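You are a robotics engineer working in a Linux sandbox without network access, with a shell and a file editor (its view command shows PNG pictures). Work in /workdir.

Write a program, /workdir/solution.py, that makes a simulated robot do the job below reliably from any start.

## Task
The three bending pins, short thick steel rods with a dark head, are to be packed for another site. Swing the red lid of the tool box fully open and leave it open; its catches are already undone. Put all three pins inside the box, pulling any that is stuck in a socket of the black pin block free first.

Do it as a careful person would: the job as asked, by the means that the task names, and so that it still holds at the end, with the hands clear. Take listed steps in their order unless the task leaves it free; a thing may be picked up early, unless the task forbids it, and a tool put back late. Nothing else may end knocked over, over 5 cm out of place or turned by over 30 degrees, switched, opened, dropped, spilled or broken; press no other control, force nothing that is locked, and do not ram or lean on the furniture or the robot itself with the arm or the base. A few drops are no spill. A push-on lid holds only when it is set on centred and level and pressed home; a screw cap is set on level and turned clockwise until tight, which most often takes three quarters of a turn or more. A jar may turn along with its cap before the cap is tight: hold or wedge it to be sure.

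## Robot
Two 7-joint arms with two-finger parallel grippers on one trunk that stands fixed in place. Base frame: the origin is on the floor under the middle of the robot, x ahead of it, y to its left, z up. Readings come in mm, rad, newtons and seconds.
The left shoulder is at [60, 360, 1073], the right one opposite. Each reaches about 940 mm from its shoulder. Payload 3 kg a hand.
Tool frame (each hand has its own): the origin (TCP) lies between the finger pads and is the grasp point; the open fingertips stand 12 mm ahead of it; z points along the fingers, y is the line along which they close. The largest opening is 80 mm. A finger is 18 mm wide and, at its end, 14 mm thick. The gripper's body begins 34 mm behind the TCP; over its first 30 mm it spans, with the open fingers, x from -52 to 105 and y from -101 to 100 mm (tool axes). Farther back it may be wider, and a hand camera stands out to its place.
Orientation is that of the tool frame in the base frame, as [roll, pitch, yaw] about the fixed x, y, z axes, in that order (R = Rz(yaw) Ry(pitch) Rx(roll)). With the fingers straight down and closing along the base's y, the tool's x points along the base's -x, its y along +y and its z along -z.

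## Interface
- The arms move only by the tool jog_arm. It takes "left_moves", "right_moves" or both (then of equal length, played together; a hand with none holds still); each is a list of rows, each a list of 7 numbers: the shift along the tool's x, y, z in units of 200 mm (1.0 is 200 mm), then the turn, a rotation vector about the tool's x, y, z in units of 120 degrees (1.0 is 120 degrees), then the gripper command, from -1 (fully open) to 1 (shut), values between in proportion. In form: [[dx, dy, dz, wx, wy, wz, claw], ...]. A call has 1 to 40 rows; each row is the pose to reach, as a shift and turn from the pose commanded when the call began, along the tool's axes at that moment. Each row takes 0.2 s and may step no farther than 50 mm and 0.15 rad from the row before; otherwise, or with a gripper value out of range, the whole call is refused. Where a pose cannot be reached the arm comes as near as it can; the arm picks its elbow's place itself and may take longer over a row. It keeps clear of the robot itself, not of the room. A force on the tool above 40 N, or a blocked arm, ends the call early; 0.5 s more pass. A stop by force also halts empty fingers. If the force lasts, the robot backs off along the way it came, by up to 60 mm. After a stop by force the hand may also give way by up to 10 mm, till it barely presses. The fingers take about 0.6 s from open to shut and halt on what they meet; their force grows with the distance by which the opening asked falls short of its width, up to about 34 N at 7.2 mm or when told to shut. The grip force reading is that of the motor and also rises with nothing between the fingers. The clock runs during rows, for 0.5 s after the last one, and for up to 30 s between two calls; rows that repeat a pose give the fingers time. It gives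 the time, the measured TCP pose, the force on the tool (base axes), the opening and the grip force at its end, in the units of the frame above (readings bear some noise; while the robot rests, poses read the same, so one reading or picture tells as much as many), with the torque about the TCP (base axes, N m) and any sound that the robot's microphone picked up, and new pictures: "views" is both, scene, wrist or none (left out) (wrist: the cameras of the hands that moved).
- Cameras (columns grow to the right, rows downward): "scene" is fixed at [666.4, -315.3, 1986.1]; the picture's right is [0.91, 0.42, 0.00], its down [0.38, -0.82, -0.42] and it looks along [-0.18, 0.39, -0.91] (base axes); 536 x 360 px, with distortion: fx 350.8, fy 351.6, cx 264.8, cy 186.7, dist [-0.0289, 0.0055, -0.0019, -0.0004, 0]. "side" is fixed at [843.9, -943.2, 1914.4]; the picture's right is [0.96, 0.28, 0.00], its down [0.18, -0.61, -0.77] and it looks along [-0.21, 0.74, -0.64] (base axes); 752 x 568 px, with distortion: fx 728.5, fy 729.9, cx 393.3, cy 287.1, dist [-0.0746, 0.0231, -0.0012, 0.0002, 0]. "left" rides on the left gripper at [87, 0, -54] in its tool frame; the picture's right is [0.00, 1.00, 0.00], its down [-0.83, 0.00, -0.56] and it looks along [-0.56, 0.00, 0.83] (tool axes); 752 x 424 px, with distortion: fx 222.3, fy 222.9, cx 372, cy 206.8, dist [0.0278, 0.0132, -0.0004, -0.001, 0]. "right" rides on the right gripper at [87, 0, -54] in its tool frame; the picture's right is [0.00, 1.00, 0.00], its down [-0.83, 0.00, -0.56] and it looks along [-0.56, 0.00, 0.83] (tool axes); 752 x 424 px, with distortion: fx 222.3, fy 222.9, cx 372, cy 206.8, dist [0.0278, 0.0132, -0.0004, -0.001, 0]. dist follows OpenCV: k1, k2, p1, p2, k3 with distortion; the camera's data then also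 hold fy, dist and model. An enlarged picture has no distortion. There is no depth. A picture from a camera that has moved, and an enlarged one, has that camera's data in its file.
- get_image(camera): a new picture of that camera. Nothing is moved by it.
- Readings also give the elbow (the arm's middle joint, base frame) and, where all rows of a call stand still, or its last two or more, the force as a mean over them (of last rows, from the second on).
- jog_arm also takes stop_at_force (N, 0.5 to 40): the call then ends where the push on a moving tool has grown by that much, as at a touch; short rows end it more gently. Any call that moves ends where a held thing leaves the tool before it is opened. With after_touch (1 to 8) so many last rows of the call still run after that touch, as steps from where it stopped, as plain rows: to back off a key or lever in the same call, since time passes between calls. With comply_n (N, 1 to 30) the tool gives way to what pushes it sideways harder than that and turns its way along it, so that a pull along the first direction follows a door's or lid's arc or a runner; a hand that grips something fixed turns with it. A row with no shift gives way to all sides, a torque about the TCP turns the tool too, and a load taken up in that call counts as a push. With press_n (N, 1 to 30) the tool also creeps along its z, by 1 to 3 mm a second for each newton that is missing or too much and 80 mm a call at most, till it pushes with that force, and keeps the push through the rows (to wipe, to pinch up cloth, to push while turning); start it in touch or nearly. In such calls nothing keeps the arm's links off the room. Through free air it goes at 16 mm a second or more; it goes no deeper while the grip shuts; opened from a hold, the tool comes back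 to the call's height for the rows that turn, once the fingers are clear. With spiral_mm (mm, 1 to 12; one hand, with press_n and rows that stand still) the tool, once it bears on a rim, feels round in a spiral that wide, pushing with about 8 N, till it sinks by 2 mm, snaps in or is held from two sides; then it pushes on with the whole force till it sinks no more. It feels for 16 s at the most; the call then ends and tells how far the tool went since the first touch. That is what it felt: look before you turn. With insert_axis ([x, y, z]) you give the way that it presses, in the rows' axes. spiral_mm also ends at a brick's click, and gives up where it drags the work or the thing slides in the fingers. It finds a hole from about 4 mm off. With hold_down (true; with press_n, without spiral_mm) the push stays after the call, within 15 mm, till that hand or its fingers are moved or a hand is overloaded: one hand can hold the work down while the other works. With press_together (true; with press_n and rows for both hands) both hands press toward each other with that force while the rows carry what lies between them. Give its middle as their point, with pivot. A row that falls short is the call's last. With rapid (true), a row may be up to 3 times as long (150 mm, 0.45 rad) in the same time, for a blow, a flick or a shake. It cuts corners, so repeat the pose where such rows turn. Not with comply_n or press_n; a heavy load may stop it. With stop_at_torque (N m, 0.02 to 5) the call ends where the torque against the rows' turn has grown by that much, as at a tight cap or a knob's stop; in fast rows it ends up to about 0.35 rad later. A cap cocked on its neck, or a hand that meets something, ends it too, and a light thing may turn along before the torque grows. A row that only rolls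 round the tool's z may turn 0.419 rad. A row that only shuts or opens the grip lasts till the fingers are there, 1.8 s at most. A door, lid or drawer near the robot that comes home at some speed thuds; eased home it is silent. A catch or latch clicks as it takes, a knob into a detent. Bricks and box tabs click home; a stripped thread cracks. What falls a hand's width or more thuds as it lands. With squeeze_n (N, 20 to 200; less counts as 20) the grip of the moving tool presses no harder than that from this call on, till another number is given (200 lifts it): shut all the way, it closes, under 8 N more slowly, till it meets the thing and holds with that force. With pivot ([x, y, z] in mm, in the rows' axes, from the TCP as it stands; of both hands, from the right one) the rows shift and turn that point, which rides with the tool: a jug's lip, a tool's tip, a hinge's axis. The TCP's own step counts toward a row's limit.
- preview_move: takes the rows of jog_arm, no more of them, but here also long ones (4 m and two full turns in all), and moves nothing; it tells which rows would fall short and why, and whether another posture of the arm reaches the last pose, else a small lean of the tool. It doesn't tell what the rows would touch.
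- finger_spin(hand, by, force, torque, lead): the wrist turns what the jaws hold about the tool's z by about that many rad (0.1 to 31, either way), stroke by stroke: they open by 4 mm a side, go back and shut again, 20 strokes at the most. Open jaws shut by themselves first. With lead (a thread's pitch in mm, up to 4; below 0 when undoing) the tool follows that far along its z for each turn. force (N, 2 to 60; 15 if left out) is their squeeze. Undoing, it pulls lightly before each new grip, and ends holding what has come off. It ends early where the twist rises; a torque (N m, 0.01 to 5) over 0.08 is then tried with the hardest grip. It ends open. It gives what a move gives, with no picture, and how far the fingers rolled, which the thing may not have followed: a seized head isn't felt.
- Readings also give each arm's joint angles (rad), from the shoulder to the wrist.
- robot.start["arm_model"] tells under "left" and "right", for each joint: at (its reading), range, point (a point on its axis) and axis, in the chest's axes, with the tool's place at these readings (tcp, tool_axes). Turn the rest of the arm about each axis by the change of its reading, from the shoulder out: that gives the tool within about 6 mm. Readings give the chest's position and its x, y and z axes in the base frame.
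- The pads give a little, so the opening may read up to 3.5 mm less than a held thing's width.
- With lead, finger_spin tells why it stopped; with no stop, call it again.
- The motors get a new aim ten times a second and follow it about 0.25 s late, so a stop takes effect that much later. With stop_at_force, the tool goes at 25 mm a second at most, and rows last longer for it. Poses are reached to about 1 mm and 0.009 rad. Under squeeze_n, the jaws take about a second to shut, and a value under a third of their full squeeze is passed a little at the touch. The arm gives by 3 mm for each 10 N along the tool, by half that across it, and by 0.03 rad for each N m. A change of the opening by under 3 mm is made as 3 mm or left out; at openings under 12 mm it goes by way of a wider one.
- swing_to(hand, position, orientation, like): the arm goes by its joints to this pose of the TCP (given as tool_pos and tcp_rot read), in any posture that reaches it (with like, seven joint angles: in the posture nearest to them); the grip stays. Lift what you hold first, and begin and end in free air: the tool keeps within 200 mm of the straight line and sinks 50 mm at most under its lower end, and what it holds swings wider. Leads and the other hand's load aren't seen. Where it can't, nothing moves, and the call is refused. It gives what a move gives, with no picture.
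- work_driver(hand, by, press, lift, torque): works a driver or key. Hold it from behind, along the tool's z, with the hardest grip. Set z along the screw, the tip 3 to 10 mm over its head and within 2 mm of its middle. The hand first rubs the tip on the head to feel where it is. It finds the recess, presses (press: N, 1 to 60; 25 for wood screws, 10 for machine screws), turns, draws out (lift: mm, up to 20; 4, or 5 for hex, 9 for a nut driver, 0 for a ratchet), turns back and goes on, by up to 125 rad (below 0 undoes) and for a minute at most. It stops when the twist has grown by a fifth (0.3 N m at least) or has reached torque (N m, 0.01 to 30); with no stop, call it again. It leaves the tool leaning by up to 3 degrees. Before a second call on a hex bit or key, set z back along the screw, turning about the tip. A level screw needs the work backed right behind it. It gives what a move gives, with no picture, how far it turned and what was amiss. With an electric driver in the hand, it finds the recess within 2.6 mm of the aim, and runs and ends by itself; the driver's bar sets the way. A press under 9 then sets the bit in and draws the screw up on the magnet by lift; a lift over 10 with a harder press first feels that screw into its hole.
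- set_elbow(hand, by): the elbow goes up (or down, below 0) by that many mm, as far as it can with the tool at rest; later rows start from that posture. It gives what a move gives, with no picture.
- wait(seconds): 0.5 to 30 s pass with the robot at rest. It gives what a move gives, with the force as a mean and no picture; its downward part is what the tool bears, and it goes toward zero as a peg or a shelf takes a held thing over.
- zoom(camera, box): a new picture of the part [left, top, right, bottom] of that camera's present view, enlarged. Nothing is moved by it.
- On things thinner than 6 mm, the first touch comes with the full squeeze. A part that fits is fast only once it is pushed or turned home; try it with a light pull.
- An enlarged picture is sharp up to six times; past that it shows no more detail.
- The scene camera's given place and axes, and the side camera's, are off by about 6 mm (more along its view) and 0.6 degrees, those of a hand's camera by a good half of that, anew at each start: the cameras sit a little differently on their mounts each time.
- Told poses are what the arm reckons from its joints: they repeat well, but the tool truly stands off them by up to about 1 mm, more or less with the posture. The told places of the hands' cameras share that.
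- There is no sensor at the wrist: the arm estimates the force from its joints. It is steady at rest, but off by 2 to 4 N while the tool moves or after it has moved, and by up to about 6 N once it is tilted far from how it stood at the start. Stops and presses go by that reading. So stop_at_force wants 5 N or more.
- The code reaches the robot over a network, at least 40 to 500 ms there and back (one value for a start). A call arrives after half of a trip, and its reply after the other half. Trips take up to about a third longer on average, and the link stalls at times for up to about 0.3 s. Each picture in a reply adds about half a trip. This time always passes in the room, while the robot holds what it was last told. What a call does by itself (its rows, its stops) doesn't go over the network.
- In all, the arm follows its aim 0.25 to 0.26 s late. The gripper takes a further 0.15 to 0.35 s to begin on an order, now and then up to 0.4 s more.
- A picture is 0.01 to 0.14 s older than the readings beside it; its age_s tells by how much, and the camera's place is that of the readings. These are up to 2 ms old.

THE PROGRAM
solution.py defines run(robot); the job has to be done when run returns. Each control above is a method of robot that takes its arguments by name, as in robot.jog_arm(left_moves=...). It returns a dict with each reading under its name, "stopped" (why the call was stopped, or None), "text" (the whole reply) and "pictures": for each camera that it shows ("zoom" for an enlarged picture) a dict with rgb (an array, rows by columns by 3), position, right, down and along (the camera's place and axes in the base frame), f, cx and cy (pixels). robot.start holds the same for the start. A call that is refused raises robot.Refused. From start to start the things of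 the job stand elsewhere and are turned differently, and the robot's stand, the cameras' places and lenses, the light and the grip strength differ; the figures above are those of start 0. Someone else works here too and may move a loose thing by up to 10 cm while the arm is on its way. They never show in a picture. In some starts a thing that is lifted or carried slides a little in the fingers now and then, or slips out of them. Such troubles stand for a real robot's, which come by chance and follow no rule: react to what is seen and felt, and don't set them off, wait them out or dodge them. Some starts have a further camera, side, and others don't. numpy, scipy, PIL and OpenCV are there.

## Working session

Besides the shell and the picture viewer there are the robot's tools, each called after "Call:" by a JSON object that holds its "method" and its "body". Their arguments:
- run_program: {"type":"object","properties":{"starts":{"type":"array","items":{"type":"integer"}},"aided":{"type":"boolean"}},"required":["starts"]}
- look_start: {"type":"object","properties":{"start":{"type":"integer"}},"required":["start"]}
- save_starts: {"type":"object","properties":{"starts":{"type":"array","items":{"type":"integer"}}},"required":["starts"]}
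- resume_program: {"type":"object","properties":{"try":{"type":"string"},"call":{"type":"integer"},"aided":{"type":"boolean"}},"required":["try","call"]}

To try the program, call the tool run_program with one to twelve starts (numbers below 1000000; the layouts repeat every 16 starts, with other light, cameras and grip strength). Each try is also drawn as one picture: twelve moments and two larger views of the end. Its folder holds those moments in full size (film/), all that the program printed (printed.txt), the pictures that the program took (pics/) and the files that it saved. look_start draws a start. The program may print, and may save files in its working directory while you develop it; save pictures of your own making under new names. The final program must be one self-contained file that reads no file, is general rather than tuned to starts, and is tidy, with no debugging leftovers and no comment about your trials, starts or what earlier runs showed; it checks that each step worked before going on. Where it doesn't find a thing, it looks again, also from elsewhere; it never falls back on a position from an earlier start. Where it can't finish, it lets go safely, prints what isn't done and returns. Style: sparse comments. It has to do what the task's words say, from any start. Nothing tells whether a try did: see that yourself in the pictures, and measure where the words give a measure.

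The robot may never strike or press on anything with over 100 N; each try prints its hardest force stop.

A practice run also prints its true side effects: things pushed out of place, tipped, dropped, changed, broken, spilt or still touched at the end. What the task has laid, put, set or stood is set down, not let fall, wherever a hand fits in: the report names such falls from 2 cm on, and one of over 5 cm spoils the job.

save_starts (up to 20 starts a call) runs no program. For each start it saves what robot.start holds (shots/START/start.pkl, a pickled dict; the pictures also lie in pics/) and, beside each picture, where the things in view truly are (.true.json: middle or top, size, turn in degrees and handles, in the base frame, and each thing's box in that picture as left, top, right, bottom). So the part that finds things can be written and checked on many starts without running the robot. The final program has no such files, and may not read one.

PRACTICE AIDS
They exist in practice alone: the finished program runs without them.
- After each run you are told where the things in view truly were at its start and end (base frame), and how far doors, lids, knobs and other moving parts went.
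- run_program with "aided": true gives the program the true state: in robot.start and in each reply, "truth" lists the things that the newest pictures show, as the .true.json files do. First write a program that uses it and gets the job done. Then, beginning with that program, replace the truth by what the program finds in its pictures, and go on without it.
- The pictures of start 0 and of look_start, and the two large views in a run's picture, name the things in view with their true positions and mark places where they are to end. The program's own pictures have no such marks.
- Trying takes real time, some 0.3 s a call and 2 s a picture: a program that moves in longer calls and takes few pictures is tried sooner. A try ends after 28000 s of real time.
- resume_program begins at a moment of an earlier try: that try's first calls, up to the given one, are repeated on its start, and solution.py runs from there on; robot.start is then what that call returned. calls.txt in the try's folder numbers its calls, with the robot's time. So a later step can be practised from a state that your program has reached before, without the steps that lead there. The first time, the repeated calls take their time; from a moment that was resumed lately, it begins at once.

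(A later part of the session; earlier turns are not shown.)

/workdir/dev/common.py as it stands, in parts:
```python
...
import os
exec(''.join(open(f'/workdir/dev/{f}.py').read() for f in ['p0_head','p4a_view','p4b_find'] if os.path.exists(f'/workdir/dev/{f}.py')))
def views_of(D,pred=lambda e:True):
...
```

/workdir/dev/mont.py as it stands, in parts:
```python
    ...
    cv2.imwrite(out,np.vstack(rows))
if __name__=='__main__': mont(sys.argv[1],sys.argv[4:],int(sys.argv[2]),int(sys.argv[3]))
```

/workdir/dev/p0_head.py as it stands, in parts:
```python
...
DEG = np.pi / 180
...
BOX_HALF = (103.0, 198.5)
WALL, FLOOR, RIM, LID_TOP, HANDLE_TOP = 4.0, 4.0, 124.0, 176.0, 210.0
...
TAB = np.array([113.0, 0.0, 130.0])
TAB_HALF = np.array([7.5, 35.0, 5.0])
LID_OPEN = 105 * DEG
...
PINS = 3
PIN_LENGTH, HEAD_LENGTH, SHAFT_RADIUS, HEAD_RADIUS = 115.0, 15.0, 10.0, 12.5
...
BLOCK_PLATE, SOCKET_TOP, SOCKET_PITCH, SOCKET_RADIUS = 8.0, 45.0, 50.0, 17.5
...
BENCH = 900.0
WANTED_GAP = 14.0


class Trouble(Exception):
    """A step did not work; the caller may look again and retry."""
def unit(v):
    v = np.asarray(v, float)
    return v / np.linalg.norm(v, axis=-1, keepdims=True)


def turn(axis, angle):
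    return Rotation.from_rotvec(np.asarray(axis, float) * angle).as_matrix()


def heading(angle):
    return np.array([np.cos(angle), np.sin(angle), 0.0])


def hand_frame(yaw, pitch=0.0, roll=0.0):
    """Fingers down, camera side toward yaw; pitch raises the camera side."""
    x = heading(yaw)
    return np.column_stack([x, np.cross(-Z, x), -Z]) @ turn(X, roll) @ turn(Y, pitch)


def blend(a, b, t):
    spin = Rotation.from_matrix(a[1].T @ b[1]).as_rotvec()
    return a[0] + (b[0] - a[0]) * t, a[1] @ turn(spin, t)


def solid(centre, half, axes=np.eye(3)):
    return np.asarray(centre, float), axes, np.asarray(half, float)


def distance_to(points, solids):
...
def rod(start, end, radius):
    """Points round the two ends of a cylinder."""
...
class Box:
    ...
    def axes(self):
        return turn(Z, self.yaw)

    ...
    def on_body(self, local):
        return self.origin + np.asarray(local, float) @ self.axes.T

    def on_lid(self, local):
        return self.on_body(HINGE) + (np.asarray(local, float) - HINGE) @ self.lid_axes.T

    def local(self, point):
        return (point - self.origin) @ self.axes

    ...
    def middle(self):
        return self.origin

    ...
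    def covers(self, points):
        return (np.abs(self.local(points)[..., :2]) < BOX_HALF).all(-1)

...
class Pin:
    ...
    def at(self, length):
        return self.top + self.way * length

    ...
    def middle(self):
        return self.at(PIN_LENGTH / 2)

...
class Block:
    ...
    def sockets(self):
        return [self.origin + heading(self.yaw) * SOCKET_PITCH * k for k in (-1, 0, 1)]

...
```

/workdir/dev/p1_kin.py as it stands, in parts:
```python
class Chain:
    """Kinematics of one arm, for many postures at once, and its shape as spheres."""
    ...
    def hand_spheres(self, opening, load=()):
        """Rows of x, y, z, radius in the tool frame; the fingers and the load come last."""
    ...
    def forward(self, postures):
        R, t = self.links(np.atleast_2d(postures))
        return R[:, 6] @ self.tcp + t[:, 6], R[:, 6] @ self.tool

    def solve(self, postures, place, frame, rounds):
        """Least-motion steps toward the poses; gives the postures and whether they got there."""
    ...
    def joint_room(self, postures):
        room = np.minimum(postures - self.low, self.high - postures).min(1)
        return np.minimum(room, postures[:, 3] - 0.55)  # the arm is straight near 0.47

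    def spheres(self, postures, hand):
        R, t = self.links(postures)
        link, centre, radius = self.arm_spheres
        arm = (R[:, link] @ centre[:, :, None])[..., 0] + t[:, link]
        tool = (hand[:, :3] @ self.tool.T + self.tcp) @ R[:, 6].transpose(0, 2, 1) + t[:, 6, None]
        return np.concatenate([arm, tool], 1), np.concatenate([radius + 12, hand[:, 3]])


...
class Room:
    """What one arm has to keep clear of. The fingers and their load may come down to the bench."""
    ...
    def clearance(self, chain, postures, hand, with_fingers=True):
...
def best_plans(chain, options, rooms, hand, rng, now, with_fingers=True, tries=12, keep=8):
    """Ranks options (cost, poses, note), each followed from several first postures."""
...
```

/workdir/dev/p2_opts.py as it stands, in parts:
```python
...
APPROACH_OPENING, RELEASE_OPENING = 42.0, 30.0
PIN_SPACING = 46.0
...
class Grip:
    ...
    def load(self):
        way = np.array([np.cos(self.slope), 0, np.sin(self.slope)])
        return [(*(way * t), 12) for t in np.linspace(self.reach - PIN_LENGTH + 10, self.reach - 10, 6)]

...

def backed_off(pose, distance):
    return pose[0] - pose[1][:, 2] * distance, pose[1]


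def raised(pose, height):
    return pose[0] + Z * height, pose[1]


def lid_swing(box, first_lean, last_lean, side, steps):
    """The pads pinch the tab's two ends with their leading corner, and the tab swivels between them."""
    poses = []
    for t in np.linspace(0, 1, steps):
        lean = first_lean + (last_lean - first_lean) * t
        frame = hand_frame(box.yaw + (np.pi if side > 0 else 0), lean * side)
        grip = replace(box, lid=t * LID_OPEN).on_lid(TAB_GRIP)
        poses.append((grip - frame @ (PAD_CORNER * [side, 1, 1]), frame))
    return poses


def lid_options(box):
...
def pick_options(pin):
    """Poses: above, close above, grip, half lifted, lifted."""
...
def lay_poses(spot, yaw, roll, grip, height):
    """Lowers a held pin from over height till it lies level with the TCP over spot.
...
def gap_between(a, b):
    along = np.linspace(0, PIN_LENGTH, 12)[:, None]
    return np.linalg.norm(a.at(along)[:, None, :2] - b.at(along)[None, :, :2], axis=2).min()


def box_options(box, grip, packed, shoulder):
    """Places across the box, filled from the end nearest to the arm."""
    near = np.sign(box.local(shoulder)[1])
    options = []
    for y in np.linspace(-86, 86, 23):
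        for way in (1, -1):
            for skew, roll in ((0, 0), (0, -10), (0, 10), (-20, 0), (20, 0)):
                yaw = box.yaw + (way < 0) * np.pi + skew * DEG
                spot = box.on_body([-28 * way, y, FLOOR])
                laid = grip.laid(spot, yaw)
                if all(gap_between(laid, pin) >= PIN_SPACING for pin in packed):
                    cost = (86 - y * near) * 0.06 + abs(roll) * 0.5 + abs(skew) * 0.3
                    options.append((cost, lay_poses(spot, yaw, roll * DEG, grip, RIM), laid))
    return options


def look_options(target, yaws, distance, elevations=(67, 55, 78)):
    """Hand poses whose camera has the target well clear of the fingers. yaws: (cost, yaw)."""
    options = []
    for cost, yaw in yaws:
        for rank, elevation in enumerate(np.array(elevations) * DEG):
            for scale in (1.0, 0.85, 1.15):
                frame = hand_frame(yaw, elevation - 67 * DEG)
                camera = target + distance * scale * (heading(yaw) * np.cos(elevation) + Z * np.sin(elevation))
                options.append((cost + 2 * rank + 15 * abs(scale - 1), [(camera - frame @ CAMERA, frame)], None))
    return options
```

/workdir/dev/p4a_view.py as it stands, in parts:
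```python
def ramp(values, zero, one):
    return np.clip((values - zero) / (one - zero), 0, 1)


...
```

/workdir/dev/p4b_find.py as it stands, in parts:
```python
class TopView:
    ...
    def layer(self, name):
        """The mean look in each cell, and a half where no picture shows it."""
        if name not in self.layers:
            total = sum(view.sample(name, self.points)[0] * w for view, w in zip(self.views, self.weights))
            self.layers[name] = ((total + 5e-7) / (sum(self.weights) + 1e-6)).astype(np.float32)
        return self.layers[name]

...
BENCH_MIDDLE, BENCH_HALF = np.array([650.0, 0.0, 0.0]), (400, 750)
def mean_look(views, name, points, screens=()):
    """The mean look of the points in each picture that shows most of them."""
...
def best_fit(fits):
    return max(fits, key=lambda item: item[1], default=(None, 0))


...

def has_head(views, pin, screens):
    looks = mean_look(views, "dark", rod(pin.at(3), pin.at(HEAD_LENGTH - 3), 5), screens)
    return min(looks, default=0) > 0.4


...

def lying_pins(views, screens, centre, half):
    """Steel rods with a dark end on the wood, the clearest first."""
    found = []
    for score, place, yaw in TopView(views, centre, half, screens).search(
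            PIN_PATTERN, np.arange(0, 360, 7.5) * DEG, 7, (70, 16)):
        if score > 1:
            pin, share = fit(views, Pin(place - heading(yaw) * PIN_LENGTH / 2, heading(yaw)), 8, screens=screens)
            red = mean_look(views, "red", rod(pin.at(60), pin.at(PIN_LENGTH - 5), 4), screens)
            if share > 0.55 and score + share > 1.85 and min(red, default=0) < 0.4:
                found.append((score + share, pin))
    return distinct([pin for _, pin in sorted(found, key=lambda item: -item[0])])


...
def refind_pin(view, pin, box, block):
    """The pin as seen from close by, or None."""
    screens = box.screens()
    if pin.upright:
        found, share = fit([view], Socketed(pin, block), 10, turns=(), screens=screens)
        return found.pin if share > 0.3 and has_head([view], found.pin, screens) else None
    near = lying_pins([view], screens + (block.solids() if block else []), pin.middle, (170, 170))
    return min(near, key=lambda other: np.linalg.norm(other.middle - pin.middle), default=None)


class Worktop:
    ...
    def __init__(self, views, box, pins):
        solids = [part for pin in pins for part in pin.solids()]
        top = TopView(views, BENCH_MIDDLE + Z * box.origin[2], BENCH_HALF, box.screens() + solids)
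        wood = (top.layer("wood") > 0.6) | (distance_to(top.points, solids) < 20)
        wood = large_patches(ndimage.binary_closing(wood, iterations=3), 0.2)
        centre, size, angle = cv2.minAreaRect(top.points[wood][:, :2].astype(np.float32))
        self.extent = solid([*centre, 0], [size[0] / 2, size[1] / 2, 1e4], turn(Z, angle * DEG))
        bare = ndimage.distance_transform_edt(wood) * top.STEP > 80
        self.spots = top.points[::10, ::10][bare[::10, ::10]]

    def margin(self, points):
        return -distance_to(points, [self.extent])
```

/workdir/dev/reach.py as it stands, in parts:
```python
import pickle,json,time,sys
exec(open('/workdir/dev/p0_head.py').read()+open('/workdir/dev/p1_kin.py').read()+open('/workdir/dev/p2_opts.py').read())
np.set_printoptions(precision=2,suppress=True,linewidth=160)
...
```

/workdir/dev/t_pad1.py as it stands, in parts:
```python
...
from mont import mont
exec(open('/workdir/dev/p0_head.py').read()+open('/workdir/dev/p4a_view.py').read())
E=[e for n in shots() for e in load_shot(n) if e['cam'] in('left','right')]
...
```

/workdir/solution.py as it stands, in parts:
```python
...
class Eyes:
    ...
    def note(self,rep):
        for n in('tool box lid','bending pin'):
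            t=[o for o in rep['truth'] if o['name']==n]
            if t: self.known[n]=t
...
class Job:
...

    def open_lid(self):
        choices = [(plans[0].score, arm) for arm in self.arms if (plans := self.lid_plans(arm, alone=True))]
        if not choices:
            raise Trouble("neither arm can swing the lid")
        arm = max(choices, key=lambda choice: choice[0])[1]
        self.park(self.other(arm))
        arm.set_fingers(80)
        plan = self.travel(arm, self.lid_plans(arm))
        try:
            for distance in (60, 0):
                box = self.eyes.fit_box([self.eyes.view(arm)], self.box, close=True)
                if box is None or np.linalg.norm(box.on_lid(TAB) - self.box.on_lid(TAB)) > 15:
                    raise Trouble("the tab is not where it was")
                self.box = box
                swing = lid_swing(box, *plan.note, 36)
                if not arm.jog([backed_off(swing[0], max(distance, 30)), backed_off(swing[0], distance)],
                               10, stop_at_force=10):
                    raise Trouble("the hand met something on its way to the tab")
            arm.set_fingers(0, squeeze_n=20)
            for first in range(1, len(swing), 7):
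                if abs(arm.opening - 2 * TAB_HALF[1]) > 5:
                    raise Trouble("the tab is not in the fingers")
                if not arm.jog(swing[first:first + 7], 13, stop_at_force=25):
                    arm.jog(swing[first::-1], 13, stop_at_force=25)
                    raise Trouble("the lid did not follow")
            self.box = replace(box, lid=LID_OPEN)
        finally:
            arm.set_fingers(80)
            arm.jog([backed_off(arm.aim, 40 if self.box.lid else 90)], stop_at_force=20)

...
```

View /workdir/view/m_c.png

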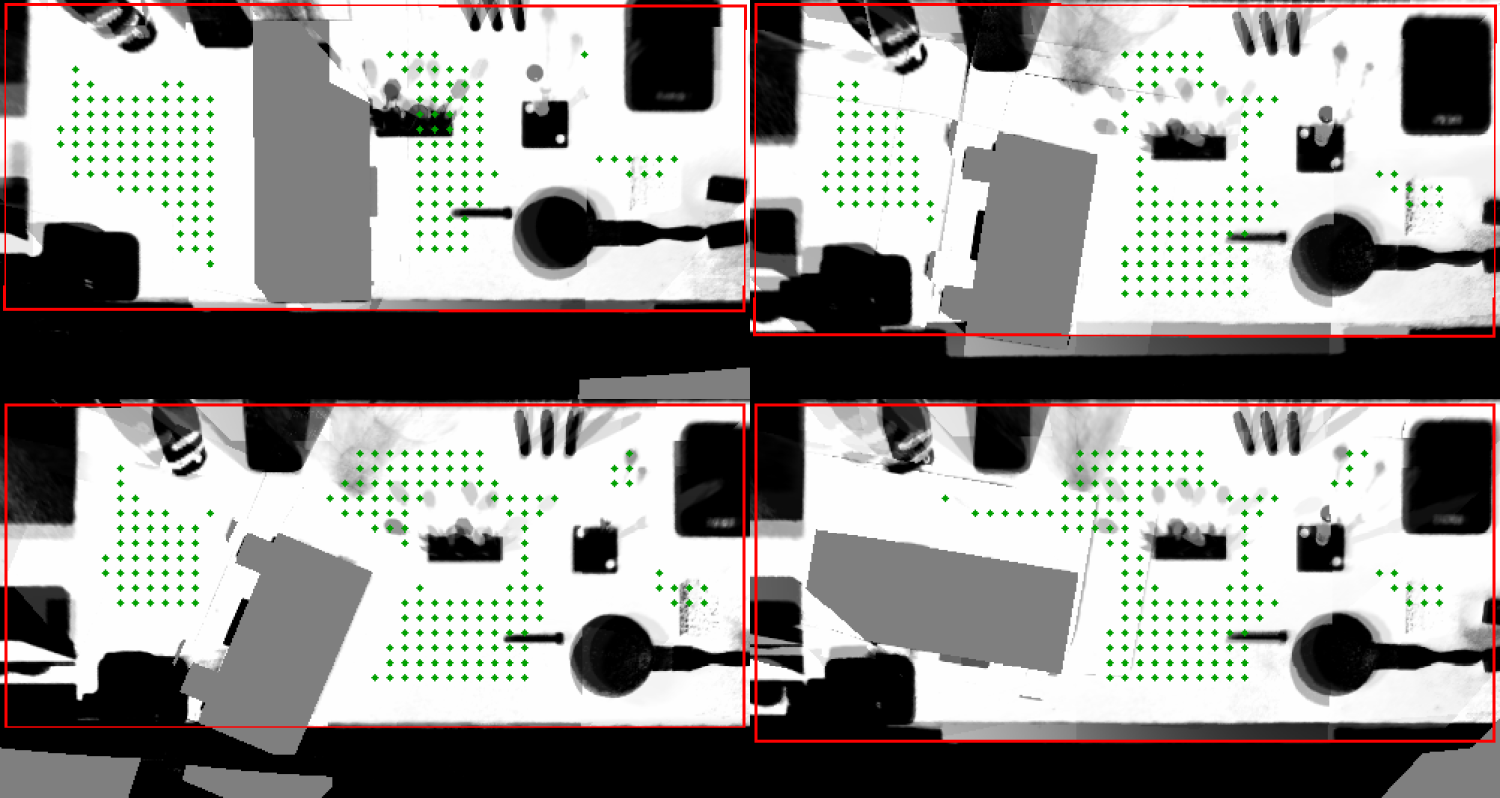

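```bash
cd /workdir/dev; python3 - <<'EOF'
p='p4b_find.py'; s=open(p).read()
a=s.index("def has_head"); b=s.index("def lying_pins")
s=s[:a]+'''def is_standing(views, pin, screens):
    """Every picture is dark where the head would be, and most show steel just over the socket."""
    head = mean_look(views, "dark", rod(pin.at(3), pin.at(HEAD_LENGTH - 3), 5), screens)
    shaft = mean_look(views, "dark", rod(pin.at(60), pin.at(72), 4), screens)
    return min(head, default=0) > 0.4 and np.median(shaft or 0) < 0.85


def standing_pins(views, box, block):
    pins = [Pin(socket + Z * (BLOCK_PLATE + PIN_LENGTH), -Z) for socket in block.sockets()]
    return [pin for pin in pins if is_standing(views, pin, box.screens())]


'''+s[b:]
s=s.replace("has_head([view], found.pin, screens)","is_standing([view], found.pin, screens)")
s=s.replace('(top.layer("wood") > 0.6) | (distance_to','(top.layer("wood") > 0.75) | (distance_to')
open(p,'w').write(s)

p='p2_opts.py'; s=open(p).read()
s=s.replace("for t in np.linspace(0, 1, steps):\n        lean","for t in np.linspace(box.lid / LID_OPEN, 1, steps):\n        lean")
a=s.index("def box_options"); b=s.index("def look_options")
s=s[:a]+'''def crowding(pin, others):
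    return sum(max(0, PIN_SPACING - gap_between(pin, other)) for other in others)


def box_options(box, grip, taken, shoulder):
    """Places across the box, filled from the end nearest to the arm."""
    near = np.sign(box.local(shoulder)[1])
    places = []
    for y in np.linspace(-84, 84, 22):
        for way in (1, -1):
            for skew, roll in ((0, 0), (0, -10), (0, 10), (-20, 0), (20, 0)):
                yaw = box.yaw + (way < 0) * np.pi + skew * DEG
                spot = box.on_body([-27 * way, y, FLOOR])
                laid = grip.laid(spot, yaw)
                cost = (84 - y * near) * 0.06 + abs(roll) * 0.5 + abs(skew) * 0.3 + 3 * crowding(laid, taken)
                places.append((cost, lay_poses(spot, yaw, roll * DEG, grip, RIM), laid))
    return places


'''+s[b:]
open(p,'w').write(s)
EOF
cat > p3_arm.py <<'EOF'
class Arm:
    """Moves one arm, and knows its latest readings and how it holds a pin."""

    def __init__(self, job, side):
        self.job, self.robot, self.side = job, job.robot, side
        self.chain = Chain(self.robot.start, side)
        self.camera = HandCamera(self.robot.start["pictures"][side])
        self.aim, self.claw = self.pose, -1.0
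        self.grip, self.parked = None, False

    def reading(self, name):
        return np.array(self.job.reply[f"{self.side}_{name}"], float)

    @property
    def pose(self):
        return self.reading("tool_pos"), Rotation.from_euler("xyz", self.reading("tcp_rot")).as_matrix()

    @property
    def posture(self):
        return self.reading("joint angles")

    @property
    def opening(self):
        return float(self.reading("opening"))

    def view(self, reply=None):
        reply = reply or self.robot.get_image(camera=self.side)
        return self.camera.view(reply["pictures"][self.side], self.pose, self.opening)

    def is_at(self, pose, distance, angle=0.08):
        place, frame = self.pose
        return (np.linalg.norm(place - pose[0]) < distance
                and Rotation.from_matrix(frame.T @ pose[1]).magnitude() < angle)

    def arrived(self, reply, pose):
        self.job.reply = reply
        there = not reply["stopped"] and self.is_at(pose, 10)
        self.aim = pose if there else self.pose
        if self.grip and not is_pin_wide(self.opening):
            self.grip = None
            self.job.note_lost_pin(self.pose[0])
        return there

    def jog(self, poses, step=25.0, **options):
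        """Goes through the poses in straight lines; tells whether it got to the last one."""
        path, last = [], self.aim
        for pose in poses:
            angle = Rotation.from_matrix(last[1].T @ pose[1]).magnitude()
            n = int(max(np.linalg.norm(pose[0] - last[0]) / step, angle / min(0.12, step / 100))) + 1
            path += [blend(last, pose, (k + 1) / n) for k in range(n)]
            last = pose
        for first in range(0, len(path), 40):
            part = path[first:first + 40]
            place, frame = self.aim
            rows = [[*((p - place) @ frame / 200).tolist(),
                     *(Rotation.from_matrix(frame.T @ R).as_rotvec() / (120 * DEG)).tolist(), self.claw]
                    for p, R in part]
            if not self.arrived(self.robot.jog_arm(**{f"{self.side}_moves": rows}, **options), part[-1]):
                return False
        return True

    def set_fingers(self, opening, **options):
        self.claw = float(np.clip(1 - opening / 40, -1, 1))
        self.jog([self.aim] * 5, **options)

    def swing(self, posture):
        """Goes by the joints, or else by the same poses in rows; tells whether it got there."""
        poses = list(zip(*self.chain.forward(np.linspace(self.posture, posture, 7)[1:])))
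        place, frame = poses[-1]
        try:
            reply = self.robot.swing_to(hand=self.side, position=place.tolist(), like=posture.tolist(),
                                        orientation=Rotation.from_matrix(frame).as_euler("xyz").tolist())
        except self.robot.Refused:
            return self.jog(poses)
        return self.arrived(reply, poses[-1])

    def route(self, goal, room, hazard, rng):
        """Short hops to the goal along the least risky clear way, by two raised corners if need be."""
        chain, now, n = self.chain, self.posture, 300
        hand = chain.hand_spheres(self.opening, self.grip.load() if self.grip else ())
        share = np.sort(rng.choice([0, 0, 0.25, 0.5, 0.75, 1, 1], (n, 2)), axis=1)
        corners = now + (goal - now) * share.reshape(-1, 1)
        place, frame = chain.forward(corners)
        size = np.repeat(np.linspace(0, 1, n) ** 0.7, 2)[:, None]
        shift = rng.uniform([-240, -170, 0], [140, 170, 330], (2 * n, 3)) * size
        corners = chain.solve(corners, place + shift, frame, 12)[0].reshape(n, 2, 7)
        corners[0] = now, goal
        ways = np.concatenate([np.tile(now, (n, 1, 1)), corners, np.tile(goal, (n, 1, 1))], axis=1)
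        legs = (np.abs(np.diff(ways, axis=1)) * JOINT_WEIGHTS).max(2)
        coarse = np.linspace(ways[:, :-1], ways[:, 1:], 11, axis=2)[:, :, 1::2]
        risks = hazard(chain.forward(coarse.reshape(-1, 7))[0]).reshape(n, 3, -1).mean(2)
        order = np.argsort((risks * (legs + 0.2 * (legs > 0.004))).sum(1))
        ends = room.clearance(chain, np.array([now, goal]), hand)
        slack = min(0.05, chain.joint_room(now[None])[0] - 0.01)

        def is_clear(postures, wanted):
            from_ends = np.abs(postures[:, None] - [now, goal]).max(2)
            needed = np.minimum(wanted, (ends - 1 + 40 * from_ends).min(1))
            return (chain.joint_room(postures) > slack).all() and \
                (room.clearance(chain, postures, hand) >= needed).all()

        for wanted in (14, 6):
            for k in order:
                if is_clear(coarse[k].reshape(-1, 7), wanted):
                    hops = [hop for a, b, leg in zip(ways[k], ways[k, 1:], legs[k]) if leg > 0.004
                            for hop in np.linspace(a, b, int(leg / 0.55) + 2)[1:]]
                    if all(is_clear(np.linspace(a, b, 13), wanted) for a, b in zip([now] + hops, hops)):
                        return hops
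        return None


EOF
cat > p5_job.py <<'EOF'
SURVEY = [(620, -330, 180), (600, -60, 180), (640, -200, -90), (560, 200, 180), (560, -520, 180), (560, 450, 180)]
TRUNK = solid([-90, 0, 1200], [110, 45, 500])
CLUTTER_HEIGHT = 270.0


class Job:
    def __init__(self, robot):
        self.robot, self.reply = robot, robot.start
        self.rng = np.random.default_rng(1)
        self.arms = [Arm(self, "right"), Arm(self, "left")]
        self.overviews = [arm.view(robot.start) for arm in self.arms]
        self.bench = BENCH
        self.box = self.block = self.worktop = None
        self.loose, self.packed = [], []
        self.failed_picks, self.failed_lays, self.lost_at = [], [], []
        self.stock_taken = self.searched = False

    @property
    def holder(self):
        return next((arm for arm in self.arms if arm.grip), None)

    def other(self, arm):
        return self.arms[1 - self.arms.index(arm)]

    # Getting about

    def room(self, arm, box=None, without=None, alone=False):
        """Whatever stands behind the job's things counts as a wall."""
        things = [box or self.box, self.block] + [pin for pin in self.loose if pin is not without]
        solids = [part for thing in things if thing for part in thing.solids()]
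        farthest = max([650] + [centre[0] + np.abs(axes[0]) @ half for centre, axes, half in solids])
        back = max(farthest + 30, self.block.origin[0] + 120) if self.block else farthest + 120
        solids += [TRUNK, solid([back + 500, 0, self.bench], [500, 2000, CLUTTER_HEIGHT]),
                   solid([back + 540, 0, 1200], [500, 2000, 1000])]
        other = self.other(arm)
        centres, radii = other.chain.spheres(other.posture[None], other.chain.hand_spheres(80)[0])
        return Room(self.bench, solids, (centres[0] + Z * 5000 * alone, radii))

    def hazard(self, places):
        """An empty hand keeps high over the clutter; a pin is carried low and over the bench."""
        height = places[:, 2] - self.bench
        if not self.holder:
            return 1 + 3 * ramp(height, 260, 120)
        x, y, _ = self.box.local(places).T
        over_lid = ramp(np.maximum(np.abs(x + 170) - 70, np.abs(y) - BOX_HALF[1]), 50, 0)
        off_bench = ramp(self.worktop.margin(places), 110, 10) * ~self.box.covers(places)
        return 1 + height / 150 + 3 * over_lid + 15 * off_bench

    def plans(self, arm, options, rooms, opening, **how):
        if not options:
            return []
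        return best_plans(arm.chain, options, rooms, arm.chain.hand_spheres(opening), self.rng, arm.posture, **how)

    def travel(self, arm, plans):
        """Swings to the first posture of the best plan that has a clear way, and gives that plan."""
        room, grip = self.room(arm), arm.grip
        for plan in plans:
            hops = arm.route(plan.postures[0], room, self.hazard, self.rng)
            if hops is None:
                continue
            arm.parked = False
            for hop in hops:
                there = arm.swing(hop)
                if grip:
                    self.check_hold(arm)
                if not there:
                    raise Trouble(f"the {arm.side} arm was stopped on its way")
            return plan
        raise Trouble(f"the {arm.side} arm has no clear way")

    def park(self, arm):
        if not arm.parked:
            place = np.array([280.0, -470.0 * arm.chain.mirror, 1380.0])
            options = [(0, [(place, hand_frame(yaw * DEG))], None) for yaw in range(0, 360, 45)]
            self.travel(arm, self.plans(arm, options, self.room(arm), 80))
            arm.parked = True

    def look(self, target, yaws, distance):
        options = look_options(target, yaws, distance)
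        arms = sorted(self.arms, key=lambda arm: np.linalg.norm(arm.chain.point[0] - target) + 120 * arm.parked)
        for arm in [self.holder] if self.holder else arms:
            if self.plans(arm, options, self.room(arm, alone=True), 80):
                self.park(self.other(arm))
                self.travel(arm, self.plans(arm, options, self.room(arm), 80))
                if not arm.grip and arm.opening < 75:
                    arm.set_fingers(80)
                return arm.view()
        raise Trouble("no arm can look there")

    def look_at_box(self, from_behind=False):
        box = self.box
        yaws = [(abs(k) * 0.1, box.yaw + np.pi * from_behind + k * DEG) for k in (0, -25, 25, -50, 50)]
        yaws += [(cost + 12, yaw + np.pi) for cost, yaw in yaws]
        if box.lid:
            return self.look(box.on_body([-20, 0, RIM]), yaws, 360)
        return self.look(box.on_body([20, 0, LID_TOP]), yaws, 280)

    def look_over_bench(self, places):
        """Gives a picture of each place that an arm can look at."""
        for x, y, yaw in places:
            yaws = [(abs(k) * 0.15, (yaw + k) * DEG) for k in (0, -20, 20, -45, 45)]
            try:
                yield self.look(np.array([x, y, self.bench]), yaws, 430)
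            except Trouble as trouble:
                print("Skipping a look:", trouble)

    # Finding things

    def place_box(self, box):
        if self.box:
            self.packed = [Pin(box.on_body(self.box.local(pin.top)), box.axes @ self.box.axes.T @ pin.way)
                           for pin in self.packed]
        self.box = box

    def find_box(self):
        """Gives a near picture of the box; searches the bench if it is not where it was."""
        self.box = self.box or spot_box(self.overviews, self.bench)
        if self.box and not self.block:
            self.block = spot_block(self.overviews, self.box)
        elsewhere = self.look_over_bench(SURVEY[::-1])
        for _ in SURVEY:
            box = None
            if self.box:
                view = self.look_at_box()
                if box := refind_box(view, self.box):
                    self.place_box(box)
                    return view
                box = spot_box([view], self.bench)
            if not box and (view := next(elsewhere, None)):
                box = spot_box([view], self.bench)
            if box:
                self.place_box(box)
        raise Trouble("the tool box was not found")

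    def take_stock(self):
        view = self.find_box()
        if not self.worktop:
            self.overviews.append(view)
        if self.box.lid == LID_OPEN and not self.holder:
            seen = packed_pins([view], self.box)
            if len(seen) < len(self.packed):
                seen = max(seen, packed_pins([self.look_at_box(from_behind=True)], self.box), key=len)
            self.packed = seen
        self.stock_taken = True

    def find_pins(self):
        views = []
        places = [(*place[:2], yaw) for place in self.lost_at for yaw in (180, -90, 90)]
        for view in self.look_over_bench(places + SURVEY):
            views.append(view)
            if len(views) >= 2:
                self.loose = self.pins_seen(views)
                if len(self.loose) + len(self.packed) >= PINS:
                    break
        if not self.worktop:
            self.worktop = Worktop(self.overviews + views, self.box, self.loose)
        self.lost_at, self.searched = [], True

    def pins_seen(self, views):
        if not self.worktop or not self.block:
            self.block = spot_block(views, self.box) or self.block
        standing = standing_pins(views, self.box, self.block) if self.block else []
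        screens = self.box.screens() + [part for thing in [self.block] + standing if thing for part in thing.solids()]
        lying = lying_pins(views, screens, BENCH_MIDDLE + Z * (self.bench + 11), BENCH_HALF)
        return standing + [pin for pin in lying if not self.block or pin.middle[0] < self.block.origin[0] + 110]

    def note_lost_pin(self, place):
        self.lost_at = [place]
        self.stock_taken = self.searched = False

    # The lid

    def lid_plans(self, arm, **how):
        angles = [self.box.lid, *np.linspace(self.box.lid, LID_OPEN, 9), LID_OPEN]
        rooms = [self.room(arm, replace(self.box, lid=angle), **how) for angle in angles]
        return self.plans(arm, lid_options(self.box), rooms, 80, with_fingers=False, tries=24)

    def open_lid(self):
        choices = [(plans[0].score, arm) for arm in self.arms if (plans := self.lid_plans(arm, alone=True))]
        if not choices:
            raise Trouble("neither arm can swing the lid")
        arm = max(choices, key=lambda choice: choice[0])[1]
        self.park(self.other(arm))
        plan = self.travel(arm, self.lid_plans(arm))
        self.stock_taken = False
        try:
            if arm.opening < 78:
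                arm.set_fingers(80)
            swing = self.reach_for_tab(arm, plan.note)
            arm.set_fingers(0, squeeze_n=20)
            for first in range(1, len(swing), 7):
                if abs(arm.opening - 2 * TAB_HALF[1]) > 5:
                    raise Trouble("the tab is not in the fingers")
                if not arm.jog(swing[first:first + 7], 13, stop_at_force=25):
                    self.ease_lid_down(arm, swing)
            self.box = replace(self.box, lid=LID_OPEN)
        finally:
            arm.set_fingers(80)
            arm.jog([backed_off(arm.aim, 40 if self.box.lid == LID_OPEN else 90)])

    def reach_for_tab(self, arm, leans):
        for stops in ([60], [30, 0]):
            box, share = fit([arm.view()], self.box, 12, turns=())
            if share < 0.35 or np.linalg.norm(box.origin - self.box.origin) > 10:
                raise Trouble("the tab is not where it was")
            self.box = box
            swing = lid_swing(box, *leans, 36)
            if not arm.jog([backed_off(swing[0], distance) for distance in stops], 10, stop_at_force=10):
                raise Trouble("the hand met something on its way to the tab")
        return swing

    def ease_lid_down(self, arm, swing):
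        """After a stop short of the lid's end of travel, goes back the way the hand came."""
        reached = np.argmin([np.linalg.norm(place - arm.aim[0]) for place, _ in swing])
        if reached < len(swing) - 3:
            if abs(arm.opening - 2 * TAB_HALF[1]) < 5:
                arm.jog(swing[reached::-1], 13, stop_at_force=25)
            raise Trouble("the lid did not follow")

    # The pins

    def check_hold(self, arm):
        if not arm.grip:
            raise Trouble("the pin slipped out of the fingers")

    def pick_plans(self, arm, pin, **how):
        return self.plans(arm, pick_options(pin), self.room(arm, without=pin, **how), APPROACH_OPENING)

    def box_plans(self, arm, grip, **how):
        options = box_options(self.box, grip, self.packed + self.failed_lays, arm.chain.point[0])
        return self.plans(arm, options, self.room(arm, **how), RELEASE_OPENING, tries=8)

    def bench_places(self, grip, pin=None):
        """Ways to lay a pin on bare wood in front of the block: TCP, yaw and the laid pin."""
        others = [other for other in self.loose + self.failed_lays if other is not pin]
        taken = self.box.screens() + [part for thing in others + [self.block] if thing for part in thing.solids()]
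        spots = self.worktop.spots[distance_to(self.worktop.spots + Z * 20, taken) > 80]
        spots = spots[spots[:, 0] < (self.block.origin[0] - 40 if self.block else np.inf)]
        return [(place := spot - heading(yaw) * (grip.reach - PIN_LENGTH / 2), yaw, grip.laid(place, yaw))
                for spot in spots for yaw in np.arange(0, 360, 45) * DEG]

    def relay_plans(self, arm, grip, pin=None):
        """Places on the bench from which the other arm can take the pin."""
        other, places = self.other(arm), self.bench_places(grip, pin)
        options = [(0, pick_options(laid)[0][1], k) for k, (_, _, laid) in enumerate(places)]
        takes = self.plans(other, options, self.room(other, without=pin, alone=True), APPROACH_OPENING,
                           tries=4, keep=200)
        scores = {plan.note: plan.score for plan in takes[::-1]}
        options = [(8 * ramp(self.worktop.margin(places[k][2].middle), 200, 80) - score,
                    lay_poses(*places[k][:2], 0, grip, 50), places[k][2]) for k, score in scores.items()]
        return self.plans(arm, options, self.room(arm, without=pin, alone=True), RELEASE_OPENING)

    def lay_plans(self, arm, grip, pin=None, **how):
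        """Into the box if there is room to spare, else onto the bench for the other arm."""
        lays = self.box_plans(arm, grip, **how)
        easy = [plan for plan in lays if plan.gap > 7 and plan.score > -20]
        yield from easy
        yield from self.relay_plans(arm, grip, pin)
        yield from (plan for plan in lays if not any(plan is other for other in easy))

    def choose_pin(self):
        """The arm and the pin that are easiest, best without a hand-over by way of the bench."""
        choices = []
        for arm in self.arms:
            picks = []
            for pin in self.loose:
                failures = sum(tried is arm and np.linalg.norm(place - pin.middle) < 20
                               for tried, place in self.failed_picks)
                picks += [(plan.score - 80 * failures, plan.note, pin)
                          for plan in self.pick_plans(arm, pin, alone=True)[:1]]
            for score, grip, pin in sorted(picks, key=lambda pick: -pick[0]):
                if lay := next(self.lay_plans(arm, grip, pin, alone=True), None):
                    choices.append((score + 100 * self.box.covers(lay.note.middle), arm, pin))
                    break
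        if not choices:
            raise Trouble("no pin can be taken to the box")
        return max(choices, key=lambda choice: choice[0])[1:]

    def pick(self, arm, pin):
        self.failed_picks.append((arm, pin.middle))
        self.park(self.other(arm))
        plan = self.travel(arm, self.pick_plans(arm, pin))
        arm.set_fingers(APPROACH_OPENING)
        self.loose = [other for other in self.loose if other is not pin]
        poses, self.searched = plan.poses, False
        try:
            for stage in (1, 2):
                poses = self.aim_at_pin(arm, pin, plan)
                if not arm.jog(poses[1:stage + 1], 10, stop_at_force=12) and not arm.is_at(poses[2], 5):
                    raise Trouble("the hand met something on its way to the pin")
            arm.set_fingers(0, squeeze_n=200)
            if not is_pin_wide(arm.opening):
                raise Trouble("the fingers missed the pin")
            arm.grip = plan.note
            self.pull_free(arm, poses[2:])
        except Trouble:
            arm.grip = None
            arm.set_fingers(APPROACH_OPENING)
            arm.jog([poses[1], poses[0]] if arm.is_at(poses[2], 30) else [poses[0]])
            raise
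        self.failed_picks.pop()

    def aim_at_pin(self, arm, pin, plan):
        """The plan's poses, put right by a picture from close by."""
        seen = refind_pin(arm.view(), pin, self.box, self.block)
        if seen is None or any(np.linalg.norm(seen.middle - other.middle) < 20 for other in self.loose):
            raise Trouble("the pin is not where it was")
        shift, sine = seen.middle - pin.middle, np.cross(pin.way, seen.way)[2] * np.sign(pin.way @ seen.way)
        if np.linalg.norm(np.cross(shift, pin.way)) > 14 or np.linalg.norm(shift) > 25 or abs(sine) > 0.17:
            self.loose.append(seen)
            raise Trouble("the pin has been moved")
        spin = turn(Z, sine)
        return [(seen.middle + spin @ (place - pin.middle), spin @ frame) for place, frame in plan.poses]

    def pull_free(self, arm, poses):
        """Lifts the pin straight up, and twists it to and fro if it sticks."""
        for twist in (0, 10, -10, 15, -15):
            way = [(place, turn(Z, twist * DEG) @ frame) for place, frame in poses[1:]]
            if twist:
                arm.jog([(arm.aim[0] + Z * 4, way[0][1])], 4)
            arm.jog([pose for pose in way if pose[0][2] > arm.aim[0][2]], 6, stop_at_force=34)
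            self.check_hold(arm)
            if arm.is_at(way[-1], 9):
                return
        arm.jog([poses[0]], 6, stop_at_force=15)
        raise Trouble("the pin did not come free")

    def lay(self, arm, plans):
        plan = self.travel(arm, plans)
        in_box = self.box.covers(plan.note.middle)
        if in_box:
            view = arm.view()
            box, share = best_fit([fit([view], self.box, reach) for reach in (12, 110)])
            if share < 0.45 or np.linalg.norm(box.origin - self.box.origin) > 12:
                self.stock_taken = False
                raise Trouble("the box is not where it was")
        try:
            down = arm.jog(plan.poses[1:], 8, stop_at_force=25)
            self.check_hold(arm)
            if not down and not arm.is_at(plan.poses[-1], 16, 0.3):
                self.failed_lays.append(plan.note)
                raise Trouble("the pin met something on its way down")
            arm.grip = None
            arm.set_fingers(RELEASE_OPENING + 4 * (arm.opening > 22))
        finally:
            arm.jog([raised(arm.aim, plan.poses[0][0][2] - arm.aim[0][2])], 15)
        self.failed_lays = []
        self.check_laid(arm.view(), plan.note, in_box)

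    def check_laid(self, view, pin, in_box):
        if not in_box:
            self.loose.append(refind_pin(view, pin, self.box, self.block) or pin)
            return
        near = [seen for seen in packed_pins([view], self.box) if np.linalg.norm(seen.middle - pin.middle) < 30]
        self.packed.append(pin)
        self.stock_taken = bool(near and self.loose)

    # The whole

    def next_step(self):
        """Does what is due; gives False when nothing is left that could be done."""
        if not self.stock_taken:
            self.take_stock()
        elif self.holder:
            self.lay(self.holder, self.lay_plans(self.holder, self.holder.grip))
        elif len(self.loose) + len(self.packed) < PINS and not self.searched:
            self.find_pins()
        elif self.box.lid < LID_OPEN:
            self.open_lid()
        elif self.loose:
            self.pick(*self.choose_pin())
        else:
            return False
        return True

    def let_go(self, arm):
        options = [(np.linalg.norm(place - arm.aim[0]) * 0.05, lay_poses(place, yaw, 0, arm.grip, 50), laid)
                   for place, yaw, laid in self.bench_places(arm.grip)]
        self.lay(arm, self.plans(arm, options, self.room(arm), RELEASE_OPENING, tries=4))

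    def attempt(self, step, *arguments):
        """Gives the step's result, or None if it ran into trouble."""
        try:
            return step(*arguments)
        except (Trouble, self.robot.Refused) as trouble:
            print("Trouble:", trouble)
            return None

    def do(self):
        setbacks = 0
        for _ in range(70):
            going = self.attempt(self.next_step)
            setbacks += going is None
            if going is False or setbacks >= 16:
                break
        for _ in range(3):
            if self.holder:
                self.attempt(self.let_go, self.holder)
        for arm in self.arms * 2:
            if not arm.grip:
                self.attempt(self.park, arm)
        self.report()

    def report(self):
        undone = []
        if not self.box or self.box.lid < LID_OPEN:
            undone.append("the lid is not open")
        if len(self.packed) < PINS:
            undone.append(f"only {len(self.packed)} of the {PINS} pins are in the box")
        if not all(arm.parked for arm in self.arms):
            undone.append("the hands are not clear")
        print("Not done: " + "; ".join(undone) if undone else "Done: the lid is open and the pins are in the box")


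def run(robot):
    Job(robot).do()
EOF
python3 - <<'EOF'
p='/workdir/dev/p2_opts.py'; s=open(p).read()
s=s.replace('''def backed_off(''','''def is_pin_wide(opening):
    return 14 < opening < 29


def backed_off(''',1)
open(p,'w').write(s)
p='/workdir/dev/p0_head.py'; s=open(p).read()
s=s.replace("WANTED_GAP = 14.0\n","WANTED_GAP = 14.0\nJOINT_WEIGHTS = np.array([1, 1, 1, 1, 0.7, 0.7, 0.4])\n")
open(p,'w').write(s)
EOF
cat > build.sh <<'EOF'
#!/bin/bash
cd /workdir/dev
parts="p0_head.py p1_kin.py p2_opts.py p4a_view.py p4b_find.py p3_arm.py p5_job.py"
[ "$1" = log ] && parts="$parts logproxy.py"
python3 - $parts <<'PY'
import sys,ast
s='\n\n\n'.join(open(f).read().strip('\n') for f in sys.argv[1:])+'\n'
ast.parse(s); open('/workdir/solution.py','w').write(s); print(s.count('\n'),'lines')
PY
EOF
cat > mock.py <<'EOF'
import pickle,json,time,sys
np.set_printoptions(precision=2,suppress=True,linewidth=160)
class Mock:
    class Refused(Exception): pass
    def __init__(s,i,box=None):
        s.start=st=pickle.load(open(f'/workdir/shots/{i}/start.pkl','rb'))
        T=sum([json.load(open(f'/workdir/shots/{i}/pics/000_{c}.true.json'))['things'] for c in('scene','right','left')],[])
        b=[o for o in T if o['name']=='tool box'][0]; yaw=(b['yaw']-90)*DEG; s.box=box or Box(np.array([*b['centre'][:2],900.])-3*heading(yaw),yaw)
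        cs=sorted({tuple(o['centre']) for o in T if o['name']=='bending pin'},key=lambda c:c[1])
        s.pins=[Pin(np.array(c)+Z*57.5,-Z) if c[2]>940 else Pin(np.array(c)-Y*57.5,Y) for c in cs]
        s.block=Block(np.array([*np.mean([p.top for p in s.pins if p.upright],0)[:2],900]),np.pi/2); k=s.block.origin
        s.clutter={n:solid(k+c,h) for n,c,h in(('jug',[154,215,0],[60,60,150]),('oil',[174,376,0],[32,58,250]),('spray',[160,561,0],[42,45,255]),('vice',[-320,600,0],[110,95,105]),('dish',[-178,-280,0],[68,75,42]),('stand',[0,-260,0],[15,15,158]))}
        s.ch={h:Chain(st,h) for h in('left','right')}; s.q={h:s.ch[h].rest.copy() for h in s.ch}; s.op={h:80. for h in s.ch}; s.held={h:None for h in s.ch}
        s.t=0; s.n=0; st.update(s.reply()); s.trace=[]; s.slip=None
    def pose(s,h): p,R=s.ch[h].forward(s.q[h]); return p[0],R[0]
    def reply(s):
        r={'stopped':None,'text':'','clock':s.t}; s.n+=1
        for h in s.ch:
            p,R=s.pose(h); r.update({h+'_tool_pos':p,h+'_tcp_rot':Rotation.from_matrix(R).as_euler('xyz'),h+'_joint angles':s.q[h],h+'_opening':s.op[h],h+'_ft_force':[0,0,0]})
        return r
    def get_image(s,camera): return {'pictures':{camera:None}}
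    def swing_to(s,hand,position,orientation,like):
        for q in np.linspace(s.q[hand],like,7): s.trace.append((hand,q,s.held[hand] not in(None,'lid'),s.op[hand]))
        s.q[hand]=np.array(like); s.t+=2.2; return s.reply()
    def jog_arm(s,**kw):
        h='left' if 'left_moves' in kw else 'right'; rows=np.array(kw[h+'_moves']); p0,R0=s.pose(h); assert 0<len(rows)<=40
        for r in rows:
            s.q[h]=s.ch[h].solve(s.q[h][None],p0+R0@r[:3]*200,R0@turn(r[3:6],120*DEG),4)[0][0]; s.t+=.3; s.trace.append((h,s.q[h],False,s.op[h]))
        p,R=s.pose(h); want=(1-rows[-1,6])*40
        if want<5 and s.held[h] is None:
            s.op[h]=0
            if np.linalg.norm(p-s.box.on_lid(TAB))<15: s.held[h]='lid'; s.op[h]=70
            for q in s.pins:
                if distance_to(p[None],q.solids())[0]<2: s.held[h]=(q,(q.top-p)@R,q.way@R); s.op[h]=19; s.pins=[x for x in s.pins if x is not q]; break
        elif want>=5:
            if s.held[h]=='lid': s.box=replace(s.box,lid=LID_OPEN if p[2]>1200 else 0)
            elif s.held[h]:
                q,t,w=s.held[h]; d=np.linalg.norm(t); way=unit((R@w)*[1,1,0]); s.pins.append(Pin(p-way*d-Z*3,way))
            s.held[h]=None; s.op[h]=want
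        return s.reply()
    def near(s):
        out={}
        for h in s.ch:
            Q=np.array([t[1] for t in s.trace if t[0]==h]); c,r=s.ch[h].spheres(Q,s.ch[h].hand_spheres(50)[0]); r=r.copy(); r[:len(s.ch[h].arm_spheres[0])]-=12
            for n,o in s.clutter.items(): out[n]=min(out.get(n,999),(distance_to(c,[o])-r).min())
        P=np.array([s.ch[h].forward(q)[0][0] for h,q,held,op in s.trace if held]).reshape(-1,3); P=P[~s.box.covers(P)]
        return ' '.join(f'{n}{v:.0f}' for n,v in out.items() if v<45)+(f' edge{(P[:,0]-s.block.origin[0]+345).min():.0f} top{P[:,2].max()-900:.0f}' if len(P) else '')
class HandCamera:
    def __init__(s,p): pass
    def view(s,*a): return 'view'
def fit(views,thing,*a,**k): return M.box,1.
def spot_box(*a): return M.box
refind_box=spot_box
def spot_block(*a): return M.block
def standing_pins(*a): return [p for p in M.pins if p.upright]
def lying_pins(*a): return [p for p in M.pins if not p.upright and not M.box.covers(p.middle)]
def packed_pins(*a): return [p for p in M.pins if M.box.covers(p.middle)]
def refind_pin(view,pin,*a): return min([p for p in M.pins if np.linalg.norm(p.middle-pin.middle)<150],key=lambda p:np.linalg.norm(p.middle-pin.middle),default=None)
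class Worktop(Worktop):
    def __init__(s,*a):
        k=M.block.origin; s.extent=solid(k+[-50,0,0],[300,800,1e4]); g=k+np.array([[x,y,0] for x in range(-265,100,30) for y in range(-300,600,30)])
        s.spots=g[distance_to(g+Z*5,list(M.clutter.values()))>80]
EOF
cat > mockrun.py <<'EOF'
exec(''.join(open(f'/workdir/dev/{f}.py').read()+'\n' for f in ['p0_head','p1_kin','p2_opts','p4a_view','p4b_find','p3_arm','p5_job','mock']))
def traced(name,fmt):
    f=getattr(Job,name)
    def g(self,*a,**k):
        r=f(self,*a,**k); out.append(fmt(self,a,r)); return r
    setattr(Job,name,g)
last={}
ot=Job.travel
def tr(self,arm,plans):
    p=ot(self,arm,plans); last['p']=p; last['a']=arm.side[0]; return p
Job.travel=tr
traced('open_lid',lambda s,a,r:f"lid{last['a']}{np.round(np.array(last['p'].note)/[DEG,DEG,1]).astype(int)}g{last['p'].gap:.0f}")
traced('pick',lambda s,a,r:f"|{last['a']}({last['p'].note.slope/DEG:.0f},{last['p'].note.reach:.0f})g{last['p'].gap:.0f}")
def fl(s,a,_):
    r=last['p'].note; return (f"box({s.box.local(r.middle)[1]:.0f})" if s.box.covers(r.middle) else f"relay({r.middle[0]:.0f},{r.middle[1]:.0f})")+f"g{last['p'].gap:.0f}"
traced('lay',fl)
def print2(*a): out.append(' '.join(map(str,a))[:60]) if not str(a[0]).startswith('Done') else None
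import builtins; print=print2
def go(i,box=None,edit=None):
    global M,out
    out=[]; M=Mock(i,box); t0=time.time()
    if edit: edit(M)
    run(M)
    builtins.print(i,sum(bool(M.box.covers(p.middle)) for p in M.pins),f'{M.t:.0f}s cpu{time.time()-t0:.0f}',*out,'#',M.near(),flush=True)
if __name__=='__main__':
    for i in map(int,sys.argv[1:] or range(16)): go(i)
EOF
export OMP_NUM_THREADS=1; (python3 mockrun.py 0 1 2 3 4 5 6 7 > /tmp/a.txt 2>&1 &  python3 mockrun.py 8 9 10 11 12 13 14 15 > /tmp/b.txt 2>&1; wait); cat /tmp/a.txt /tmp/b.txt
```

```text
0 3 198s cpu12 lidr[30 60  1]g14 |r(0,60)g14 box(-76)g12 |r(65,87)g14 box(-6)g13 |r(70,106)g5 box(60)g10 # dish12 edge167 top272
1 3 187s cpu16 lidr[30 30  1]g14 |r(0,60)g14 box(76)g12 |r(65,87)g14 box(28)g11 |r(45,87)g6 box(-38)g8 # dish12 stand44 edge127 top374
2 3 187s cpu15 lidr[30 45  1]g14 |r(0,60)g14 box(76)g12 |r(65,87)g14 box(28)g11 |r(55,87)g14 box(-20)g11 # dish12 stand36 edge88 top348
3 3 367s cpu45 lidl[30 30  1]g14 |l(20,60)g14 relay(573,-220)g14 |r(0,60)g14 relay(513,-220)g14 |l(0,60)g14 box(76)g12 |r(65,87)g14 relay(513,-220)g14 |l(0,60)g14 box(12)g12 |r(65,87)g14 relay(483,-250)g14 |l(0,60)g14 box(-44)g12 # dish19 edge-43 top399
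4 3 196s cpu13 lidl[22  0  1]g14 |r(65,87)g14 box(-68)g11 |r(65,87)g14 box(-20)g11 |r(0,60)g14 box(28)g12 # dish12 edge167 top243
5 3 187s cpu14 lidl[30  0  1]g14 |r(65,87)g14 box(-86)g13 |r(65,87)g14 box(-22)g13 |r(0,60)g14 box(44)g12 # vice18 dish21 edge152 top220
6 3 337s cpu41 lidl[30 15  1]g14 |r(0,60)g14 relay(543,-180)g14 |l(0,60)g14 box(36)g12 |r(65,87)g14 relay(543,-180)g14 |l(0,60)g14 box(84)g7 |r(65,87)g14 relay(573,-180)g14 |l(0,50)g14 box(-28)g12 # vice36 dish21 edge-69 top414
7 3 211s cpu29 lidl[30  0  1]g14 |l(65,87)g14 box(-76)g11 |r(65,87)g14 box(-10)g13 |r(0,60)g14 relay(603,-150)g14 |l(0,60)g14 box(52)g12 # vice9 dish12 edge167 top232
8 3 238s cpu23 lidl[40  0 -1]g14 |r(65,87)g14 box(74)g11 |l(0,50)g14 box(4)g12 |r(65,87)g14 relay(573,-160)g14 |l(0,60)g14 box(-52)g12 # vice-3 dish31 edge76 top462
9 3 181s cpu19 lidl[30 15  1]g14 |r(65,87)g14 box(76)g11 |r(65,87)g14 box(28)g11 |r(0,60)g14 box(-20)g12 # dish12 edge167 top270
10 3 234s cpu27 lidl[40  0 -1]g14 |r(65,87)g14 box(66)g13 |l(0,50)g14 box(-12)g12 |l(45,87)g5 relay(573,-190)g13 |l(0,60)g14 box(-76)g12 # vice-5 dish31 edge10 top473
11 3 183s cpu17 lidl[22 15  1]g14 |r(0,60)g14 box(76)g12 |r(65,87)g14 box(28)g11 |r(55,87)g14 box(-20)g11 # dish21 edge149 top308
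12 3 178s cpu18 lidl[22 15  1]g14 |l(65,87)g14 box(76)g11 |l(55,87)g14 box(28)g11 |l(0,50)g14 box(-20)g12 # vice24 dish31 edge162 top304
13 3 263s cpu22 lidl[40 15 -1]g14 |r(0,60)g14 box(68)g12 |r(65,87)g14 relay(533,-220)g14 |r(0,60)g14 box(12)g12 |r(45,87)g7 relay(533,-220)g14 |r(0,60)g14 box(-36)g10 # vice5 dish21 stand36 edge-76 top443
14 3 210s cpu21 lidl[30 30  1]g14 |l(55,87)g14 box(76)g11 |l(55,87)g14 box(28)g11 |l(0,50)g14 box(-28)g12 # vice-16 dish31 edge-60 top447
15 3 184s cpu18 lidr[30 30  1]g14 |r(0,60)g14 box(76)g12 |r(65,87)g14 box(20)g11 |r(55,87)g14 box(-28)g11 # dish21 edge-7 top473
```

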